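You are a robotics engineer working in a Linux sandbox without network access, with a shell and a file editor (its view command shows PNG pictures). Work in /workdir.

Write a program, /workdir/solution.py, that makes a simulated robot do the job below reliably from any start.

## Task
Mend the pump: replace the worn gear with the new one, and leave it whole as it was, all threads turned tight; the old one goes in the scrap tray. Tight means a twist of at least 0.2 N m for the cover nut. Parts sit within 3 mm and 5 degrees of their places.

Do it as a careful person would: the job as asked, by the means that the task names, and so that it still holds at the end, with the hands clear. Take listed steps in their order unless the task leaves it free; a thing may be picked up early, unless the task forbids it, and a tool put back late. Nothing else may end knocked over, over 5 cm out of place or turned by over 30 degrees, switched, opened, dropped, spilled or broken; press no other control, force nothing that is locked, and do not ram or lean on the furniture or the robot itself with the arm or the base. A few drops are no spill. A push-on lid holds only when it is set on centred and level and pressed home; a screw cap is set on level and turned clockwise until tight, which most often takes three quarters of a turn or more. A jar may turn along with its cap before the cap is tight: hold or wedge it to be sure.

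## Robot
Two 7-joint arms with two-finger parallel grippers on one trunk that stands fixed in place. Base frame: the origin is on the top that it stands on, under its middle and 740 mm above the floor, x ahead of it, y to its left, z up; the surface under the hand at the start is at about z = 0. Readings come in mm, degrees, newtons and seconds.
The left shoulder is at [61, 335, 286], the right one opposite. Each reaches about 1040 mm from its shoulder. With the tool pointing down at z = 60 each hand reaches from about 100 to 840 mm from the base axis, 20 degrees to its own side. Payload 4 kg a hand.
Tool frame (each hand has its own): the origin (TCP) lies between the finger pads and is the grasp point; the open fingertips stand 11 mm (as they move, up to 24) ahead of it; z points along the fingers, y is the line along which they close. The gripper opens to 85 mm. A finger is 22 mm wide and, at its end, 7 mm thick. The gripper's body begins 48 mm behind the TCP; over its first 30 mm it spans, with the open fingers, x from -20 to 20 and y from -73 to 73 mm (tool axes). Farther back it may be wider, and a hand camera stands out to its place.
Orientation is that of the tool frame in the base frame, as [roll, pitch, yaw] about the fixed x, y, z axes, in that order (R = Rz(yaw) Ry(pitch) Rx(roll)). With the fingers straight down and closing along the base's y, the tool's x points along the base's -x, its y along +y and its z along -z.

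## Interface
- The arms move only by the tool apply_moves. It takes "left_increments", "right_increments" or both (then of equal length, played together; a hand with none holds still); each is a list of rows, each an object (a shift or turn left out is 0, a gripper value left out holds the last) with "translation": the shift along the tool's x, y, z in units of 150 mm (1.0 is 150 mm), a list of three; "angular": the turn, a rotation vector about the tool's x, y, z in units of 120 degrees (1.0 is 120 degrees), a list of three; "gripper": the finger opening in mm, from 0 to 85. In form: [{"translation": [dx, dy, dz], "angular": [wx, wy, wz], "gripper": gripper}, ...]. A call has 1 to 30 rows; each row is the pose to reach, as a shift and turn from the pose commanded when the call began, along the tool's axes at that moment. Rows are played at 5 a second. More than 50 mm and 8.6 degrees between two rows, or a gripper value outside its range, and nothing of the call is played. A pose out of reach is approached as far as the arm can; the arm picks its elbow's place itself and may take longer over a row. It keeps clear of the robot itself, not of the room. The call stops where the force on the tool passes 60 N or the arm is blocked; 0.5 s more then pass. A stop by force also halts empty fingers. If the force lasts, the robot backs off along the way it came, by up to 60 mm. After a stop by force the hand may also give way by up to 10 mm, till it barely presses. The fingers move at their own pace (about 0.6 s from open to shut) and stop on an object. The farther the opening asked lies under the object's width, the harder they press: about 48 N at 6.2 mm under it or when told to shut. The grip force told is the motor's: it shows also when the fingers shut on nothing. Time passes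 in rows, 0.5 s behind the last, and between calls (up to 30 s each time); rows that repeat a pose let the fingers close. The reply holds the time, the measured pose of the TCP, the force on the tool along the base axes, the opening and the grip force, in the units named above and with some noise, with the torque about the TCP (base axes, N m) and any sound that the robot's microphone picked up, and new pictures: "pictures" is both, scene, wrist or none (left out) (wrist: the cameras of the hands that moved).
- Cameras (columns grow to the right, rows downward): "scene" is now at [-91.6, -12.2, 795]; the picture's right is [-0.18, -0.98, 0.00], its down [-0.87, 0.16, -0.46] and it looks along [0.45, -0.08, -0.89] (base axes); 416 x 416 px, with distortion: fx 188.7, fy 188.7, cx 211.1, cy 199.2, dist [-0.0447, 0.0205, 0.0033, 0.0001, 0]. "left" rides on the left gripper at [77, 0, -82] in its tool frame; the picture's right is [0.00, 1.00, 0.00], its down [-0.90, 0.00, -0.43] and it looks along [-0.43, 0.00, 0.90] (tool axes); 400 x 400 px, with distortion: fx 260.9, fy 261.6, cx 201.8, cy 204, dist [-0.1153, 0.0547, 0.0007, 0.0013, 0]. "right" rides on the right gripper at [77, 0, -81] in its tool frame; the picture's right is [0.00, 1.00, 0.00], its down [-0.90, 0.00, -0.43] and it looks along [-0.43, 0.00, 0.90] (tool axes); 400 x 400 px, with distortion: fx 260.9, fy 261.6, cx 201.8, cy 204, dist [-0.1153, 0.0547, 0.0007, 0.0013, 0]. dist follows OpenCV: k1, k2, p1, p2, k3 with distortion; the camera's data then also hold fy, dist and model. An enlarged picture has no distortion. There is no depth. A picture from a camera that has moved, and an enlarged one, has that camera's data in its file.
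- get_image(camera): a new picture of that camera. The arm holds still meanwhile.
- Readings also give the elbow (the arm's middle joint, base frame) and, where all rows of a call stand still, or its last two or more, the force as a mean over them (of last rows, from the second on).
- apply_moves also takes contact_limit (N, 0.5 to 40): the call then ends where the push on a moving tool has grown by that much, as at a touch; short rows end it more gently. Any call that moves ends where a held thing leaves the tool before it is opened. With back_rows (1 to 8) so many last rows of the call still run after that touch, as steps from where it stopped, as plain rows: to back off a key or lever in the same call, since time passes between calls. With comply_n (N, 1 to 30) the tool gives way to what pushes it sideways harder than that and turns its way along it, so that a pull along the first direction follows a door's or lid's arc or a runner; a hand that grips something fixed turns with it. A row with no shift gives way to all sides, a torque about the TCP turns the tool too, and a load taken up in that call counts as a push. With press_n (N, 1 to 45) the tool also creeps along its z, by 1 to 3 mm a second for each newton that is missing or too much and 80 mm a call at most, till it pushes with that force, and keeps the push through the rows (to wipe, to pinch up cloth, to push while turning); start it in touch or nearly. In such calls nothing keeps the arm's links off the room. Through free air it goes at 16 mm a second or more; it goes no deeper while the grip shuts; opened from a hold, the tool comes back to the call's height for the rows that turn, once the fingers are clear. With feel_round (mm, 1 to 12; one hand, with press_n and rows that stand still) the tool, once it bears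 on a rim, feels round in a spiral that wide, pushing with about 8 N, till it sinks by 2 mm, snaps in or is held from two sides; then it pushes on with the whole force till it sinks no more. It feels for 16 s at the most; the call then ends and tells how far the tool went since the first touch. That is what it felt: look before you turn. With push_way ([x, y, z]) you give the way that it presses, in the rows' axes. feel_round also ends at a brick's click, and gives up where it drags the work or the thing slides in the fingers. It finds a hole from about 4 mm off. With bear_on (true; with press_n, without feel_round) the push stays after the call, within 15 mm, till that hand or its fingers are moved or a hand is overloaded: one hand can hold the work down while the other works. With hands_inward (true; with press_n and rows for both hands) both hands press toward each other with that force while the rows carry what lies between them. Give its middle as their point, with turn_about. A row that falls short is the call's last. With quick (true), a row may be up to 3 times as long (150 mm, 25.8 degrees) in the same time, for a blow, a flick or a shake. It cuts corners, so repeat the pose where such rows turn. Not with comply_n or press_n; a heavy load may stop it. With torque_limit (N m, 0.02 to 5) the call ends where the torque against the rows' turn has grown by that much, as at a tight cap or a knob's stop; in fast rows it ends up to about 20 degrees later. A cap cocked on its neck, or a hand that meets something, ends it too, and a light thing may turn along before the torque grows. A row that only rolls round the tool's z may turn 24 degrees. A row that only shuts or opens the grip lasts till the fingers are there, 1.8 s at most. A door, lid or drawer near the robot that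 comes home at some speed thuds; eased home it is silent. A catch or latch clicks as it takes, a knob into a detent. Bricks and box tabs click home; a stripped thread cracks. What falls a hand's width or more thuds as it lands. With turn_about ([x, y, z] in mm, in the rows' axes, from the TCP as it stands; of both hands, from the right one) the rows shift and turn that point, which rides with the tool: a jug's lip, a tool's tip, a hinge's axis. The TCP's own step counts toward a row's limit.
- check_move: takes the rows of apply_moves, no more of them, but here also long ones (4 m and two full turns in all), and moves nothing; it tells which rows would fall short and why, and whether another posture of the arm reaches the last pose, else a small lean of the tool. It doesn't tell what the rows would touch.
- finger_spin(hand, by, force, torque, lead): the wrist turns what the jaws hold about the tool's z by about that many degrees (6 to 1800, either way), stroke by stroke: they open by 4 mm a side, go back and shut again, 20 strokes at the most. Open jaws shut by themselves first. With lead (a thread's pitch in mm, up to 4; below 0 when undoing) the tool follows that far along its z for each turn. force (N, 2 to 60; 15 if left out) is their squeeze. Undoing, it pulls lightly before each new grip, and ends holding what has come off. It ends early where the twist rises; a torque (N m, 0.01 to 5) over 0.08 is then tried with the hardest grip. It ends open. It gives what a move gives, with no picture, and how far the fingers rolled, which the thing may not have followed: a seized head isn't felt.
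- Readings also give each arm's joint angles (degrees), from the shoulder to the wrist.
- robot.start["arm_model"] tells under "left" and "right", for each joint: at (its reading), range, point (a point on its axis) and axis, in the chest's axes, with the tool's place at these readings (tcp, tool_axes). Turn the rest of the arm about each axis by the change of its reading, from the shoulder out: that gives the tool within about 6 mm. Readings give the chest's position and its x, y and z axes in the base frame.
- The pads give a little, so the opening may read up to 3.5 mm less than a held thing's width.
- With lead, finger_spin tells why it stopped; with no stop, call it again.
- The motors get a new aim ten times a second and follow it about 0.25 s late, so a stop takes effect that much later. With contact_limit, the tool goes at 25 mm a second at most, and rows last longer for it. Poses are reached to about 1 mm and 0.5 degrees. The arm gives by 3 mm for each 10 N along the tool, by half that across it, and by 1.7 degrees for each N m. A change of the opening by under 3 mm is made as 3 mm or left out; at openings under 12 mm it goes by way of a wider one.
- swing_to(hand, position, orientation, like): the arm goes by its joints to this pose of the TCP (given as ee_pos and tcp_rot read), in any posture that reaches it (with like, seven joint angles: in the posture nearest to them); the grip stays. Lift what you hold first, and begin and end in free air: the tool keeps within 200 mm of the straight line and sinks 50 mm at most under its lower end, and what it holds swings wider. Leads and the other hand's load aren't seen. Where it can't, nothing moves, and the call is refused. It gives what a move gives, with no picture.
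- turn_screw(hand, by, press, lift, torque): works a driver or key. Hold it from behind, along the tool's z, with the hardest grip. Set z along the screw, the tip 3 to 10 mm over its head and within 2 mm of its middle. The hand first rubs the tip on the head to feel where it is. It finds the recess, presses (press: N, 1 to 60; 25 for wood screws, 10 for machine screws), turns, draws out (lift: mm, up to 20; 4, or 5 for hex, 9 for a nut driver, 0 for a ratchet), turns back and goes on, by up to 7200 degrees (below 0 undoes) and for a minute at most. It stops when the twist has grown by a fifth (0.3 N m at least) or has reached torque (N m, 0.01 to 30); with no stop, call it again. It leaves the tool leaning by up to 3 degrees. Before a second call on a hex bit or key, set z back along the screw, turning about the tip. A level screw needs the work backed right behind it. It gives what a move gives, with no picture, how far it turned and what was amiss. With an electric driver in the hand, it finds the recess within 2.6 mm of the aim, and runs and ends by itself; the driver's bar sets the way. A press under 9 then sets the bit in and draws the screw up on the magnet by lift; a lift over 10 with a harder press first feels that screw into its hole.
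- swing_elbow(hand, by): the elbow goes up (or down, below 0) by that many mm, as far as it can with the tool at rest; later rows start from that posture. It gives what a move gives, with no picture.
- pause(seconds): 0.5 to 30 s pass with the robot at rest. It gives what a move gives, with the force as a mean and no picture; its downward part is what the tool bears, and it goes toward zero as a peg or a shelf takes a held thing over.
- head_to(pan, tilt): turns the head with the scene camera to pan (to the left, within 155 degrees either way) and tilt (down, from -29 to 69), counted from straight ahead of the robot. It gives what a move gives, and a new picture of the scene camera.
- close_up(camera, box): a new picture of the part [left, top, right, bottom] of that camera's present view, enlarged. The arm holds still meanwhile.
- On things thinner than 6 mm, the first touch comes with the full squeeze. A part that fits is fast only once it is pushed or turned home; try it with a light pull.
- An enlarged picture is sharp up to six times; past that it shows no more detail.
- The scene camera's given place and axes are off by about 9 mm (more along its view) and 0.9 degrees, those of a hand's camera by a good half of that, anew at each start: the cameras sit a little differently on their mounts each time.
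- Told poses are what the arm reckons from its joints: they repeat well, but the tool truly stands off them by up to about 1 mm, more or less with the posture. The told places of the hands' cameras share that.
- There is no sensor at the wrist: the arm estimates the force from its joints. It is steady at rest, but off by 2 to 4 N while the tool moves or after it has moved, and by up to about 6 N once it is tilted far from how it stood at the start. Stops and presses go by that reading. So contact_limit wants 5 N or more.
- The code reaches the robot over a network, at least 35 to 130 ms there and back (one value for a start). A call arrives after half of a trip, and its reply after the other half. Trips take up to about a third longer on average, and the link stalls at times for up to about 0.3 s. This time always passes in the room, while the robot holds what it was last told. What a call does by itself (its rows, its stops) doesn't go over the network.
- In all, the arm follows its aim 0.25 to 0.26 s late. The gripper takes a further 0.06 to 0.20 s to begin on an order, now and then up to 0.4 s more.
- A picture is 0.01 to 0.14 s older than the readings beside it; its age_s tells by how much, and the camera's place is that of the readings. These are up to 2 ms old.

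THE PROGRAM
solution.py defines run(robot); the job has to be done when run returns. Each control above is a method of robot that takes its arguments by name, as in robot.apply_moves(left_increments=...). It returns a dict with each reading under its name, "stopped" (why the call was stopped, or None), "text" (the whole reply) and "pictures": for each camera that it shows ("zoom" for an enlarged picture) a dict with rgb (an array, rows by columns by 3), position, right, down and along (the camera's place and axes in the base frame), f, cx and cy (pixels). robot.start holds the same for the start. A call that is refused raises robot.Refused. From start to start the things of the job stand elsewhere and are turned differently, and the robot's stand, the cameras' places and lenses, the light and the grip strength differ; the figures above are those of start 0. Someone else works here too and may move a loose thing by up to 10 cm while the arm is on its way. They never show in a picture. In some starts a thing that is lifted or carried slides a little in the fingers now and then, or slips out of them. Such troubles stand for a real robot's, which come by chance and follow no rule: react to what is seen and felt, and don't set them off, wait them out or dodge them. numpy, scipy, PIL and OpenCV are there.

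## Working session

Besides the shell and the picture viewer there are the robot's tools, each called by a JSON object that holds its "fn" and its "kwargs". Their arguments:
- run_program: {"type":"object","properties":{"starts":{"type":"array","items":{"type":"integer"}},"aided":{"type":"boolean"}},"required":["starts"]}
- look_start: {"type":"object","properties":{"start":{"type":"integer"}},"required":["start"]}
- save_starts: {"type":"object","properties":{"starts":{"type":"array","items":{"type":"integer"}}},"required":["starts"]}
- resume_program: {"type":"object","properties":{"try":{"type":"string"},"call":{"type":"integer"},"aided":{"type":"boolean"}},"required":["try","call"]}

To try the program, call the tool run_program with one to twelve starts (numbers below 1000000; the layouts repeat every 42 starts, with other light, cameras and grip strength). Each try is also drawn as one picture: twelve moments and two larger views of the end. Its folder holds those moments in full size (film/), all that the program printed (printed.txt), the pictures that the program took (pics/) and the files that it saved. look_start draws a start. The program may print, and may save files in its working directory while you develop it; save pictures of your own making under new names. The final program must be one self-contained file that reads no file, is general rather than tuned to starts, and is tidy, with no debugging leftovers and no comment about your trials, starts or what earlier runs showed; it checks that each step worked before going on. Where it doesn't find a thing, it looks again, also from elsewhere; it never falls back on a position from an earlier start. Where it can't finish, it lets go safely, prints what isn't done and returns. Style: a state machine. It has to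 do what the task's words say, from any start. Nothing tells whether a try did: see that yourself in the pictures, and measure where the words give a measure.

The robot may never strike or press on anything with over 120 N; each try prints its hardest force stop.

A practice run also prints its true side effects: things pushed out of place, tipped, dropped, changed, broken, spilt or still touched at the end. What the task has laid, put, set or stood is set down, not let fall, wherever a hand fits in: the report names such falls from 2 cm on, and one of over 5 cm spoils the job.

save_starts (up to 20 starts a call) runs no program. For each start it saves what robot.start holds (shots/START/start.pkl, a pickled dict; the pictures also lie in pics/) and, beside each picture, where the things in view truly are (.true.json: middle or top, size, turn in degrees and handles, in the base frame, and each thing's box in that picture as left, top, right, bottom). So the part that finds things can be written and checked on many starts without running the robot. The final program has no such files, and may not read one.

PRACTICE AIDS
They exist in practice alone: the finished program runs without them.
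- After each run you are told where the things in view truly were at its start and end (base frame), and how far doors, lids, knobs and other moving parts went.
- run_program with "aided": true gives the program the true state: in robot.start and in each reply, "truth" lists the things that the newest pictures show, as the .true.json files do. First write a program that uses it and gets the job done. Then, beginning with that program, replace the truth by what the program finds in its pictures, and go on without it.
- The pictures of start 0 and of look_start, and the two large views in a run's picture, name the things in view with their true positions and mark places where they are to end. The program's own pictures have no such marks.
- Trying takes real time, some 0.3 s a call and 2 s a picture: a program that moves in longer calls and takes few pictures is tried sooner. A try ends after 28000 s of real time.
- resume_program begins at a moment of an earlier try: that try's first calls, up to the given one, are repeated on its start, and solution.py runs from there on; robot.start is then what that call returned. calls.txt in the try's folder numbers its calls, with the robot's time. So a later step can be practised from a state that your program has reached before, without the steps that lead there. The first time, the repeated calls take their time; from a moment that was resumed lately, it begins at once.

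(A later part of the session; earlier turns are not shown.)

{"fn": "run_program", "kwargs": {"starts": [531605,415414,33861,501310,575216,232628,204709,367269,93854,460945,418928,834209]}}

```text
start 531605: the program ran to its end; ended at 713 s after 410 calls; force stops 0; side effects: none; picture: runs/046_start531605/film.png
truly, at the start (base frame, mm): new gear middle [193.0, 404.0, 22.0], turned -118.0 degrees; pump cover middle [213.0, -10.0, 62.0], turned -90.0 degrees; cover nut middle [213.0, 36.0, 73.0], turned -90.0 degrees; cover nut middle [213.0, -56.0, 73.0], turned -90.0 degrees; scrap tray top [203.0, -350.0, 4.0], turned -90.0 degrees; leaflet middle [600.0, -4.0, 133.0], turned -91.0 degrees; gear holder middle [178.0, 320.0, 9.0], turned -90.0 degrees; scrap tray middle [203.0, -350.0, 15.0], turned -90.0 degrees
truly, at the end (base frame, mm): pump cover middle [213.0, -9.0, 62.0], turned -90.0 degrees; cover nut middle [213.0, 36.0, 73.0], turned 78.0 degrees; cover nut middle [213.0, -56.0, 73.0], turned 80.0 degrees; worn gear middle [208.0, -343.0, 23.0], turned -140.0 degrees; scrap tray top [203.0, -350.0, 4.0], turned -90.0 degrees; long roller middle [-27.0, -270.0, 23.0], turned -98.0 degrees; scrap tray middle [203.0, -350.0, 15.0], turned -90.0 degrees; gear holder middle [178.0, 320.0, 9.0], turned -90.0 degrees
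The pump is mended.

start 415414: the program ran to its end; ended at 704 s after 408 calls; force stops 0; side effects: none; picture: runs/046_start415414/film.png
truly, at the start (base frame, mm): new gear middle [280.0, -45.0, 22.0], turned -138.0 degrees; pump cover middle [510.0, -87.0, 62.0], turned 0.0 degrees; cover nut middle [464.0, -87.0, 73.0], turned 0.0 degrees; cover nut middle [556.0, -87.0, 73.0], turned 0.0 degrees; scrap tray top [850.0, -97.0, 4.0], turned 0.0 degrees; leaflet middle [500.0, 194.0, 133.0], turned -20.0 degrees; long roller middle [770.0, -327.0, 23.0], turned -8.0 degrees; gear holder middle [180.0, -122.0, 9.0], turned 0.0 degrees
truly, at the end (base frame, mm): new gear middle [526.0, -87.0, 47.0], turned 162.0 degrees; pump cover middle [511.0, -87.0, 62.0], turned 0.0 degrees; cover nut middle [464.0, -87.0, 73.0], turned 135.0 degrees; cover nut middle [556.0, -87.0, 73.0], turned 65.0 degrees; worn gear middle [842.0, -90.0, 23.0], turned 9.0 degrees; scrap tray top [851.0, -97.0, 4.0], turned 0.0 degrees; leaflet middle [500.0, 194.0, 133.0], turned -20.0 degrees; gear holder middle [180.0, -122.0, 9.0], turned 0.0 degrees
Setback while putting the new gear in: the fingers shut at 0 mm, not at 12 mm.
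The pump is mended.

start 33861: the program ran to its end; ended at 686 s after 385 calls; force stops 0; side effects: none; picture: runs/046_start33861/film.png
truly, at the start (base frame, mm): new gear middle [338.0, -258.0, 22.0], turned 179.0 degrees; pump cover middle [510.0, -87.0, 62.0], turned 0.0 degrees; cover nut middle [464.0, -87.0, 73.0], turned 0.0 degrees; cover nut middle [556.0, -87.0, 73.0], turned 0.0 degrees; scrap tray top [850.0, -97.0, 4.0], turned 0.0 degrees; leaflet middle [528.0, 173.0, 133.0], turned -8.0 degrees; gear holder middle [180.0, -122.0, 9.0], turned 0.0 degrees; long roller middle [770.0, -327.0, 23.0], turned -8.0 degrees
truly, at the end (base frame, mm): pump cover middle [511.0, -87.0, 62.0], turned 0.0 degrees; cover nut middle [464.0, -87.0, 73.0], turned 135.0 degrees; cover nut middle [556.0, -87.0, 73.0], turned 79.0 degrees; worn gear middle [845.0, -102.0, 23.0], turned -9.0 degrees; scrap tray top [851.0, -97.0, 4.0], turned 0.0 degrees; leaflet middle [528.0, 173.0, 133.0], turned -8.0 degrees; gear holder middle [180.0, -122.0, 9.0], turned 0.0 degrees; long roller middle [770.0, -327.0, 23.0], turned -8.0 degrees
The pump is mended.

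start 501310: the program ran to its end; ended at 708 s after 389 calls; force stops 0; side effects: none; picture: runs/046_start501310/film.png
truly, at the start (base frame, mm): new gear middle [177.0, 319.0, 22.0], turned -95.0 degrees; pump cover middle [213.0, 90.0, 62.0], turned -90.0 degrees; cover nut middle [213.0, 136.0, 73.0], turned -90.0 degrees; cover nut middle [213.0, 44.0, 73.0], turned -90.0 degrees; scrap tray top [203.0, -250.0, 4.0], turned -90.0 degrees; leaflet middle [518.0, 28.0, 133.0], turned -85.0 degrees; scrap tray middle [203.0, -250.0, 15.0], turned -90.0 degrees; gear holder middle [178.0, 420.0, 9.0], turned -90.0 degrees
truly, at the end (base frame, mm): pump cover middle [213.0, 91.0, 62.0], turned -90.0 degrees; cover nut middle [213.0, 136.0, 73.0], turned 44.0 degrees; cover nut middle [213.0, 44.0, 73.0], turned 53.0 degrees; worn gear middle [203.0, -242.0, 23.0], turned -101.0 degrees; scrap tray top [203.0, -250.0, 4.0], turned -90.0 degrees; leaflet middle [518.0, 28.0, 133.0], turned -85.0 degrees; scrap tray middle [203.0, -250.0, 15.0], turned -90.0 degrees
The pump is mended.

start 575216: the program ran to its end; ended at 725 s after 438 calls; force stops 0; side effects: none; picture: runs/046_start575216/film.png
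truly, at the start (base frame, mm): pump cover middle [213.0, -10.0, 62.0], turned -90.0 degrees; cover nut middle [213.0, 36.0, 73.0], turned -90.0 degrees; cover nut middle [213.0, -56.0, 73.0], turned -90.0 degrees; scrap tray top [203.0, -350.0, 4.0], turned -90.0 degrees; leaflet middle [477.0, 18.0, 133.0], turned -82.0 degrees; scrap tray middle [203.0, -350.0, 15.0], turned -90.0 degrees; gear holder middle [178.0, 320.0, 9.0], turned -90.0 degrees
truly, at the end (base frame, mm): pump cover middle [213.0, -9.0, 62.0], turned -90.0 degrees; cover nut middle [213.0, 36.0, 73.0], turned 55.0 degrees; cover nut middle [213.0, -56.0, 73.0], turned 78.0 degrees; worn gear middle [211.0, -344.0, 23.0], turned -136.0 degrees; scrap tray top [203.0, -350.0, 4.0], turned -90.0 degrees; leaflet middle [477.0, 18.0, 133.0], turned -82.0 degrees; long roller middle [-27.0, -270.0, 23.0], turned -98.0 degrees; scrap tray middle [203.0, -350.0, 15.0], turned -90.0 degrees
The pump is mended.

start 232628: the program ran to its end; ended at 741 s after 436 calls; force stops 0; side effects: none; picture: runs/046_start232628/film.png
truly, at the start (base frame, mm): new gear middle [148.0, 72.0, 22.0], turned -103.0 degrees; pump cover middle [263.0, 140.0, 62.0], turned -90.0 degrees; cover nut middle [263.0, 186.0, 73.0], turned -90.0 degrees; cover nut middle [263.0, 94.0, 73.0], turned -90.0 degrees; scrap tray top [253.0, -200.0, 4.0], turned -90.0 degrees; leaflet middle [559.0, 145.0, 133.0], turned -93.0 degrees; gear holder middle [228.0, 470.0, 9.0], turned -90.0 degrees; scrap tray middle [253.0, -200.0, 15.0], turned -90.0 degrees
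truly, at the end (base frame, mm): pump cover middle [263.0, 141.0, 62.0], turned -90.0 degrees; cover nut middle [263.0, 186.0, 73.0], turned 57.0 degrees; cover nut middle [263.0, 94.0, 73.0], turned 75.0 degrees; worn gear middle [250.0, -202.0, 26.0], turned -98.0 degrees; scrap tray top [253.0, -200.0, 4.0], turned -90.0 degrees; leaflet middle [559.0, 145.0, 133.0], turned -93.0 degrees; scrap tray middle [253.0, -200.0, 15.0], turned -90.0 degrees; long roller middle [23.0, -120.0, 23.0], turned -98.0 degrees
Setback while putting the new gear in: the fingers shut at 0 mm, not at 12 mm.
The pump is mended.

start 204709: the program ran to its end; ended at 728 s after 418 calls; force stops 0; side effects: none; picture: runs/046_start204709/film.png
truly, at the start (base frame, mm): new gear middle [207.0, -137.0, 16.0], turned 61.0 degrees; pump cover middle [510.0, -87.0, 62.0], turned 0.0 degrees; cover nut middle [464.0, -87.0, 73.0], turned 0.0 degrees; cover nut middle [556.0, -87.0, 73.0], turned 0.0 degrees; scrap tray top [850.0, -97.0, 4.0], turned 0.0 degrees; leaflet middle [532.0, 300.0, 133.0], turned -3.0 degrees; gear holder middle [247.0, -208.0, 9.0], turned -34.0 degrees; long roller middle [770.0, -327.0, 23.0], turned -8.0 degrees
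truly, at the end (base frame, mm): pump cover middle [511.0, -87.0, 62.0], turned 0.0 degrees; cover nut middle [464.0, -87.0, 73.0], turned 139.0 degrees; cover nut middle [556.0, -87.0, 73.0], turned 77.0 degrees; scrap tray top [851.0, -97.0, 4.0], turned 0.0 degrees; leaflet middle [532.0, 300.0, 133.0], turned -3.0 degrees; gear holder middle [247.0, -208.0, 9.0], turned -34.0 degrees; long roller middle [770.0, -327.0, 23.0], turned -8.0 degrees
The pump is mended.

start 367269: the program ran to its end; ended at 693 s after 409 calls; force stops 0; side effects: none; picture: runs/046_start367269/film.png
truly, at the start (base frame, mm): new gear middle [325.0, 342.0, 22.0], turned -24.0 degrees; pump cover middle [213.0, -10.0, 62.0], turned -90.0 degrees; cover nut middle [213.0, 36.0, 73.0], turned -90.0 degrees; cover nut middle [213.0, -56.0, 73.0], turned -90.0 degrees; scrap tray top [203.0, -350.0, 4.0], turned -90.0 degrees; leaflet middle [572.0, -91.0, 133.0], turned -101.0 degrees; gear holder middle [178.0, 320.0, 9.0], turned -90.0 degrees; scrap tray middle [203.0, -350.0, 15.0], turned -90.0 degrees
truly, at the end (base frame, mm): new gear middle [213.0, -25.0, 47.0], turned -36.0 degrees; pump cover middle [213.0, -9.0, 62.0], turned -90.0 degrees; cover nut middle [213.0, 36.0, 73.0], turned 75.0 degrees; cover nut middle [213.0, -56.0, 73.0], turned 47.0 degrees; worn gear middle [207.0, -345.0, 23.0], turned -140.0 degrees; scrap tray top [203.0, -350.0, 4.0], turned -90.0 degrees; long roller middle [-27.0, -270.0, 23.0], turned -98.0 degrees; scrap tray middle [203.0, -350.0, 15.0], turned -90.0 degrees; leaflet middle [572.0, -91.0, 133.0], turned -101.0 degrees
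The pump is mended.

start 93854: the program ran to its end; ended at 1140 s after 783 calls; force stops 0; side effects: none; picture: runs/046_start93854/film.png
truly, at the start (base frame, mm): pump cover middle [213.0, -10.0, 62.0], turned -90.0 degrees; cover nut middle [213.0, 36.0, 73.0], turned -90.0 degrees; cover nut middle [213.0, -56.0, 73.0], turned -90.0 degrees; scrap tray top [203.0, -350.0, 4.0], turned -90.0 degrees; leaflet middle [477.0, 18.0, 133.0], turned -82.0 degrees; scrap tray middle [203.0, -350.0, 15.0], turned -90.0 degrees
truly, at the end (base frame, mm): drive gear middle [213.0, 5.0, 47.0], turned -90.0 degrees; new gear middle [167.0, 414.0, 22.0], turned 7.0 degrees; pump cover middle [274.0, 172.0, 11.0], turned -90.0 degrees; cover nut middle [320.0, -55.0, 14.0], turned 69.0 degrees; cover nut middle [319.0, -116.0, 14.0], turned 64.0 degrees; worn gear middle [334.0, -190.0, 22.0], turned -74.0 degrees; scrap tray top [203.0, -350.0, 4.0], turned -90.0 degrees; scrap tray middle [203.0, -350.0, 15.0], turned -90.0 degrees; leaflet middle [477.0, 18.0, 133.0], turned -82.0 degrees; gear holder middle [178.0, 320.0, 9.0], turned -90.0 degrees
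Setback while putting the worn gear into the scrap tray: the worn gear left the fingers.
Setback while putting the worn gear into the scrap tray: the right arm fell short: out of reach.
Setback while putting the worn gear into the scrap tray: the right arm fell short: out of reach.
Setback while putting the worn gear into the scrap tray: the right arm fell short: out of reach.
Setback while putting the worn gear into the scrap tray: the right arm fell short: out of reach.
Setback while putting the worn gear into the scrap tray: the right arm fell short: out of reach.
Setback while putting the worn gear into the scrap tray: the right arm fell short: out of reach.
Setback while putting the worn gear into the scrap tray: the right arm fell short: out of reach.
Setback while putting the worn gear into the scrap tray: the right arm fell short: out of reach.
Setback while putting the worn gear into the scrap tray: the right arm fell short: out of reach.
Setback while putting the worn gear into the scrap tray: the right arm fell short: out of reach.
Setback while putting the worn gear into the scrap tray: the right arm fell short: out of reach.
Setback while putting the worn gear into the scrap tray: the right arm fell short: out of reach.
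Setback while putting the worn gear into the scrap tray: the right arm fell short: out of reach.
Setback while putting the worn gear into the scrap tray: the right arm fell short: out of reach.
Setback while putting the worn gear into the scrap tray: the right arm fell short: out of reach.
Setback while putting the worn gear into the scrap tray: the right arm fell short: out of reach.
Setback while putting the worn gear into the scrap tray: the right arm fell short: out of reach.
Setback while putting the worn gear into the scrap tray: the right arm fell short: out of reach.
Not done: putting the worn gear into the scrap tray; putting the new gear in; putting the cover on; putting the cover nuts on; tightening the cover nuts; looking the pump over.

start 460945: the program ran to its end; ended at 707 s after 386 calls; force stops 0; side effects: none; picture: runs/046_start460945/film.png
truly, at the start (base frame, mm): new gear middle [103.0, 188.0, 22.0], turned -81.0 degrees; pump cover middle [263.0, 140.0, 62.0], turned -90.0 degrees; cover nut middle [263.0, 186.0, 73.0], turned -90.0 degrees; cover nut middle [263.0, 94.0, 73.0], turned -90.0 degrees; scrap tray top [253.0, -200.0, 4.0], turned -90.0 degrees; leaflet middle [542.0, 106.0, 133.0], turned -106.0 degrees; gear holder middle [228.0, 470.0, 9.0], turned -90.0 degrees; scrap tray middle [253.0, -200.0, 15.0], turned -90.0 degrees
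truly, at the end (base frame, mm): pump cover middle [263.0, 141.0, 62.0], turned -90.0 degrees; cover nut middle [263.0, 186.0, 73.0], turned 57.0 degrees; cover nut middle [263.0, 94.0, 73.0], turned 77.0 degrees; worn gear middle [251.0, -202.0, 26.0], turned -98.0 degrees; scrap tray top [253.0, -200.0, 4.0], turned -90.0 degrees; leaflet middle [542.0, 106.0, 133.0], turned -106.0 degrees; scrap tray middle [253.0, -200.0, 15.0], turned -90.0 degrees; long roller middle [23.0, -120.0, 23.0], turned -98.0 degrees
The pump is mended.

start 418928: the program ran to its end; ended at 714 s after 409 calls; force stops 0; side effects: none; picture: runs/046_start418928/film.png
truly, at the start (base frame, mm): new gear middle [184.0, 139.0, 22.0], turned -109.0 degrees; pump cover middle [213.0, -10.0, 62.0], turned -90.0 degrees; cover nut middle [213.0, 36.0, 73.0], turned -90.0 degrees; cover nut middle [213.0, -56.0, 73.0], turned -90.0 degrees; scrap tray top [203.0, -350.0, 4.0], turned -90.0 degrees; leaflet middle [565.0, 26.0, 133.0], turned -82.0 degrees; scrap tray middle [203.0, -350.0, 15.0], turned -90.0 degrees; gear holder middle [178.0, 320.0, 9.0], turned -90.0 degrees
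truly, at the end (base frame, mm): new gear middle [213.0, -25.0, 47.0], turned -144.0 degrees; pump cover middle [213.0, -10.0, 62.0], turned -90.0 degrees; cover nut middle [213.0, 36.0, 73.0], turned 42.0 degrees; cover nut middle [213.0, -56.0, 73.0], turned -2.0 degrees; worn gear middle [209.0, -352.0, 23.0], turned -126.0 degrees; scrap tray top [203.0, -350.0, 4.0], turned -90.0 degrees; long roller middle [-27.0, -270.0, 23.0], turned -98.0 degrees; scrap tray middle [203.0, -350.0, 15.0], turned -90.0 degrees; leaflet middle [565.0, 26.0, 133.0], turned -82.0 degrees
Setback while putting the cover nuts on: the fingers shut at 0 mm, not at 26 mm.
The pump is mended.

start 834209: the program ran to its end; ended at 693 s after 407 calls; force stops 0; side effects: none; picture: runs/046_start834209/film.png
truly, at the start (base frame, mm): new gear middle [96.0, -200.0, 22.0], turned -29.0 degrees; pump cover middle [510.0, -87.0, 62.0], turned 0.0 degrees; cover nut middle [464.0, -87.0, 73.0], turned 0.0 degrees; cover nut middle [556.0, -87.0, 73.0], turned 0.0 degrees; scrap tray top [850.0, -97.0, 4.0], turned 0.0 degrees; leaflet middle [463.0, 214.0, 133.0], turned -1.0 degrees; gear holder middle [180.0, -122.0, 9.0], turned 0.0 degrees; long roller middle [770.0, -327.0, 23.0], turned -8.0 degrees
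truly, at the end (base frame, mm): pump cover middle [511.0, -87.0, 62.0], turned 0.0 degrees; cover nut middle [464.0, -87.0, 73.0], turned 155.0 degrees; cover nut middle [556.0, -87.0, 73.0], turned 134.0 degrees; worn gear middle [841.0, -92.0, 23.0], turned 13.0 degrees; scrap tray top [851.0, -97.0, 4.0], turned 0.0 degrees; leaflet middle [463.0, 214.0, 133.0], turned -1.0 degrees; gear holder middle [180.0, -122.0, 9.0], turned 0.0 degrees; long roller middle [770.0, -327.0, 23.0], turned -8.0 degrees
The pump is mended.
```

```bash
cd /workdir; ls runs | tail -20; ls runs/046_start93854; cat runs/046_start93854/printed.txt | head -60
```

```text
045_start2957
045_start2958
045_start2962
045_start2965
045_start2969
045_start2977
045_start2979
045_start2981
046_start204709
046_start232628
046_start33861
046_start367269
046_start415414
046_start418928
046_start460945
046_start501310
046_start531605
046_start575216
046_start834209
046_start93854
calls.txt
film
film.png
pics
printed.txt
solution.py
Setback while putting the worn gear into the scrap tray: the worn gear left the fingers.
Setback while putting the worn gear into the scrap tray: the right arm fell short: out of reach.
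Setback while putting the worn gear into the scrap tray: the right arm fell short: out of reach.
Setback while putting the worn gear into the scrap tray: the right arm fell short: out of reach.
Setback while putting the worn gear into the scrap tray: the right arm fell short: out of reach.
Setback while putting the worn gear into the scrap tray: the right arm fell short: out of reach.
Setback while putting the worn gear into the scrap tray: the right arm fell short: out of reach.
Setback while putting the worn gear into the scrap tray: the right arm fell short: out of reach.
Setback while putting the worn gear into the scrap tray: the right arm fell short: out of reach.
Setback while putting the worn gear into the scrap tray: the right arm fell short: out of reach.
Setback while putting the worn gear into the scrap tray: the right arm fell short: out of reach.
Setback while putting the worn gear into the scrap tray: the right arm fell short: out of reach.
Setback while putting the worn gear into the scrap tray: the right arm fell short: out of reach.
Setback while putting the worn gear into the scrap tray: the right arm fell short: out of reach.
Setback while putting the worn gear into the scrap tray: the right arm fell short: out of reach.
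Setback while putting the worn gear into the scrap tray: the right arm fell short: out of reach.
Setback while putting the worn gear into the scrap tray: the right arm fell short: out of reach.
Setback while putting the worn gear into the scrap tray: the right arm fell short: out of reach.
Setback while putting the worn gear into the scrap tray: the right arm fell short: out of reach.
Not done: putting the worn gear into the scrap tray; putting the new gear in; putting the cover on; putting the cover nuts on; tightening the cover nuts; looking the pump over.
```

```bash
cd /workdir; cat src/e_arm.py
```

```text
# ---------------------------------------------------------------------------
# The robot
# ---------------------------------------------------------------------------

FINGERS_DOWN = turn(x=180)
UPPER_ARM, FOREARM = 421.0, 314.0
WRIST_SPAN = (252.0, 722.0)
MOST_TWIST, MOST_WRIST_BEND = 160.0, 110.0
ROW_STEP, ROW_TURN, ROW_ROLL, MOST_ROWS = 36.0, 7.5, 23.5, 30
TRAVEL_HEIGHTS = (0.0, 160.0, 220.0, 300.0, 390.0)
EVEN, SWING_FIRST, REACH_FIRST = (1, 1, 1, 1, 1, 1), (3, 1, 1, 3, 3, 3), (1, 3, 1, 1, 1, 1)


class Setback(Exception):
    """A step did not come out as it should."""


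class Link:
    """Passes calls to the robot and keeps its newest readings."""

    def __init__(self, robot):
        self.robot, self.start, self.readings = robot, robot.start, dict(robot.start)

    def call(self, name, **arguments):
        try:
            reply = getattr(self.robot, name)(**arguments)
        except self.robot.Refused as refusal:
            raise Setback(f"{name} was refused: {refusal}") from refusal
        self.readings.update(reply)
        return reply


def between(start, goal, share):
    pose = start @ turn(*(share * turn_of(inverse(start) @ goal)))
    pose[:3, 3] += share * (spot(goal) - spot(start))
    return pose


def rows_between(start, goal, step=ROW_STEP):
    return max(norm(spot(goal) - spot(start)) / step, norm(turn_of(inverse(start) @ goal)) / ROW_TURN)


def line(start, goal, step=ROW_STEP):
    count = int(np.ceil(rows_between(start, goal, step) - 1e-6))
    return [between(start, goal, (k + 1) / count) for k in range(count)]


def raised(pose, height):
    return shift(z=max(0.0, height - pose[2, 3])) @ pose


def lean_of(pose):
    return 180.0 - tilt_of(pose)


def strain_of(pose):
    """The cost of the hand's lean."""
    return lean_of(pose) + 3 * max(0.0, lean_of(pose) - 48)


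class Arm:
    """One arm: where it can go, how it gets there, and what it holds."""

    def __init__(self, link, side):
        self.link, self.side = link, side
        self.outward = 1.0 if side == "left" else -1.0
        first, second = link.start["arm_model"][side]["point"][:2]
        self.shoulder = np.add([*first[:2], second[2]], link.start["chest position"])
        self.aim = self.pose
        self.held, self.hold, self.held_width = None, np.eye(4), 0.0

    def reading(self, name):
        return self.link.readings[f"{self.side}_{name}"]

    @property
    def pose(self):
        pose = shift(*self.reading("ee_pos"))
        pose[:3, :3] = Rotation.from_euler("xyz", self.reading("tcp_rot"), degrees=True).as_matrix()
        return pose

    @property
    def gap(self):
        return float(self.reading("finger_gap"))

    def polar(self, pose):
        """The wrist's radius and azimuth, the TCP's height, the hand's twist and its two leans."""
        out = place(pose, [0, 0, -WRIST_BEHIND_TOOL]) - self.shoulder
        seen_along = turn(z=-bearing(out)) @ pose
        lean = turn_onto(-UP, seen_along[:3, 2])
        twist = yaw_of(inverse(lean) @ seen_along)
        return np.array([norm(out[:2]), bearing(out), pose[2, 3], twist, *turn_of(lean)[:2]])

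    def from_polar(self, radius, azimuth, height, twist, lean_x=0.0, lean_y=0.0):
        pose = (shift(*self.shoulder) @ turn(z=azimuth) @ shift(radius) @ turn(lean_x, lean_y)
                @ turn(z=twist) @ FINGERS_DOWN @ shift(z=WRIST_BEHIND_TOOL))
        pose[2, 3] = height
        return pose

    def twist(self):
        """The present twist, counted the way that the last joint is wound."""
        wound = -self.outward * self.reading("joint angles")[6]
        return wound + wrap(self.polar(self.aim)[3] - wound)

    def is_wound_up(self):
        """Whether the first joint faces away from the wrist, which soon brings it to its end."""
        return abs(wrap(self.reading("joint angles")[0] + self.outward * self.polar(self.aim)[1])) > 100

    def unwind(self):
        """Changes to the plain posture, with the elbow up, for the hand's present pose."""
        _, azimuth, _, twist, _, _ = self.polar(self.aim)
        self.link.call("swing_to", hand=self.side, position=self.reading("ee_pos"), orientation=self.reading("tcp_rot"),
                       like=[-self.outward * azimuth, 20, 0, 80, 0, 80, -self.outward * twist])
        self.aim = self.pose
        self.mind_load(None)

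    def in_reach(self, pose):
        out = place(pose, [0, 0, -WRIST_BEHIND_TOOL]) - self.shoulder
        span = norm(out)
        if not WRIST_SPAN[0] < span < WRIST_SPAN[1]:
            return False
        droop = np.degrees(np.arccos((span ** 2 + FOREARM ** 2 - UPPER_ARM ** 2) / (2 * span * FOREARM)))
        forearm = (turn(z=bearing(out)) @ turn(y=angle_between(out, UP) + droop))[:3, 2]
        return angle_between(forearm, pose[:3, 2]) < MOST_WRIST_BEND and abs(self.polar(pose)[3]) < MOST_TWIST

    def effort(self, pose):
        """A measure of how long the way to a pose is and how awkward the pose, as with the wrist behind the mast."""
        radius, _, _, twist, _, _ = self.polar(pose)
        stretch = max(0.0, 290 - radius, radius - 660)
        behind = max(0.0, 80 - place(pose, [0, 0, -WRIST_BEHIND_TOOL])[0])
        return (0.1 * norm(spot(pose) - spot(self.aim)) + 0.2 * abs(twist - self.twist())
                + 0.5 * max(0.0, abs(twist) - 110) + 0.3 * stretch + behind + strain_of(pose))

    def is_clear(self, pose, gap, obstacles, margin, load=()):
        solids = [solid.moved(pose) for solid in [*hand_shape(round(gap)).solids, *load]]
        return all(solid.low[2] > margin and all(solid.clears(other, margin) for other in obstacles)
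                   for solid in solids)

    def arc(self, start, goal, lags=EVEN):
        """Poses from start to goal that go round the shoulder; a polar value with a lag over 1 changes late."""
        first, last = self.polar(start), self.polar(goal)
        first[3] = self.twist()

        def poses(count):
            return [self.from_polar(*(first + (last - first) * (k / count) ** np.array(lags)))
                    for k in range(count + 1)]

        rough = poses(16)
        return poses(int(np.ceil(16 * max(map(rows_between, rough, rough[1:])) + 1e-6)))[1:]

    def route(self, goal, gap, obstacles):
        """The lowest clear way to the goal, or None. A load is carried round things rather than over them."""
        load = self.held.kind.body.solids_at(self.hold) if self.held else ()
        gap = self.gap if self.held else max(gap, self.gap)
        for height, lags in itertools.product(TRAVEL_HEIGHTS, (EVEN, SWING_FIRST, REACH_FIRST) if load else (EVEN,)):
            start, end = raised(self.aim, height), raised(goal, height)
            poses = self.arc(start, end, lags) + line(end, goal)
            if (all(self.is_clear(pose, gap, obstacles, 8.0, load) for pose in poses[::-1])
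                    and (lags is EVEN or self.can_follow(poses))):
                return line(self.aim, start) + poses
        return None

    def rows(self, poses, gap=None):
        rows, last = [], np.zeros(3)
        for pose in poses:
            step = inverse(self.aim) @ pose
            short = turn_of(step)
            long = short * (1 - 360 / max(norm(short), 1e-9))
            last = min((short, long), key=lambda way: norm(way - last))
            rows.append({"translation": (spot(step) / 150).tolist(), "angular": (last / 120).tolist()})
            if gap is not None:
                rows[-1]["gripper"] = float(gap)
        return {f"{self.side}_increments": rows}

    def can_follow(self, poses):
        few = poses[::-int(np.ceil(len(poses) / MOST_ROWS))][::-1]
        return f"{self.side} hand would fall short" not in self.link.call("check_move", **self.rows(few))

    def play(self, poses, gap=None, **limits):
        """Plays poses as rows; tells why they were cut short, or None."""
        for first in range(0, len(poses), MOST_ROWS):
            some = poses[first:first + MOST_ROWS]
            reply = self.link.call("apply_moves", **self.rows(some, gap), **limits)
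            why = reply["stopped"] or ("out of reach" if "out of reach" in reply["text"] else None)
            self.aim = self.pose if why or "press_n" in limits else some[-1]
            self.mind_load(why)
            if why:
                return why
        return None

    def mind_load(self, why):
        part = self.held
        if part:
            part.pose = self.pose @ self.hold
            if self.gap < self.held_width - 5 or "left the tool" in (why or ""):
                self.held, part.sure = None, False
                raise Setback(f"the {part.kind.name} left the fingers")

    def travel(self, poses, gap=None):
        """Moves through free air."""
        why = self.play(poses or [self.aim], gap)
        if why:
            raise Setback(f"the {self.side} arm fell short: {why}")
        far_off = norm(spot(self.pose) - spot(self.aim)) > 3
        self.aim = between(self.aim, self.pose, 1.0 if far_off else 0.3)

    def slide(self, goal, gap=None):
        self.travel(line(self.aim, goal), gap)

    def feel_to(self, goal, force):
        """Goes straight toward the goal till it touches; tells how far it stayed short."""
        start = self.aim
        way = spot(goal) - spot(start)
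        why = self.play(line(start, goal, 6.0), contact_limit=force)
        share = (spot(self.pose) - spot(start)) @ way / max(way @ way, 1e-6)
        if why and "row's line" in why:
            self.aim = between(start, goal, share)
        return (1 - share) * norm(way)

    def rolled(self, angle, rise=0.0):
        """Poses that turn the hand about its own axis, anticlockwise from above, while it rises."""
        count = max(1, int(np.ceil(abs(angle) / ROW_ROLL)))
        return [self.aim @ shift(z=-rise * k / count) @ turn(z=-angle * k / count) for k in range(1, count + 1)]

    def set_gap(self, gap):
        self.play([self.aim], gap)

    def grip(self, width):
        self.set_gap(0)
        if not width - 4.5 < self.gap < width + 3:
            raise Setback(f"the fingers shut at {self.gap:.0f} mm, not at {width:.0f} mm")

    def take_hold(self, part, width):
        self.grip(width)
        self.held, self.hold, self.held_width = part, inverse(self.pose) @ part.pose, width

    def let_go(self, gap):
        self.held = None
        self.set_gap(gap)


class Camera:
    """The scene camera, or the one on an arm's hand."""

    def __init__(self, link, arm=None):
        self.link, self.arm = link, arm
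        self.name = arm.side if arm else "scene"
        self.mount = inverse(arm.pose) @ told_pose(link.start["pictures"][arm.side]) if arm else None
        self.correction, self.calibrated, self.colours = np.eye(4), False, []

    def view_of(self, picture):
        told, fingers = told_pose(picture), []
        if self.arm:
            told[:3, 3] = place(self.arm.pose, spot(self.mount))
            fingers = hand_shape(round(self.arm.gap)).solids_at(self.arm.pose)[:FINGER_SOLIDS]
        return View(picture, told, self.correction, 3.0 if self.arm else 25.0, np.median(self.colours, 0), fingers)

    def shoot(self):
        picture = self.link.call("get_image", camera=self.name)["pictures"][self.name]
        self.colours.append(table_colour_in(picture["rgb"]))
        return self.view_of(picture)

    def close_up(self, view, point, radius):
        """An enlarged picture round a point of the present view."""
        size = view.lens.size.min()
        half = int(np.clip(radius * view.pixels_per_mm(point), size / 12, size / 2))
        left, top = np.clip(view.project(point) - half, 0, size - 2 * half).astype(int).tolist()
        reply = self.link.call("close_up", camera=self.name, box=[left, top, left + 2 * half, top + 2 * half])
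        return self.view_of(reply["pictures"]["zoom"])
```

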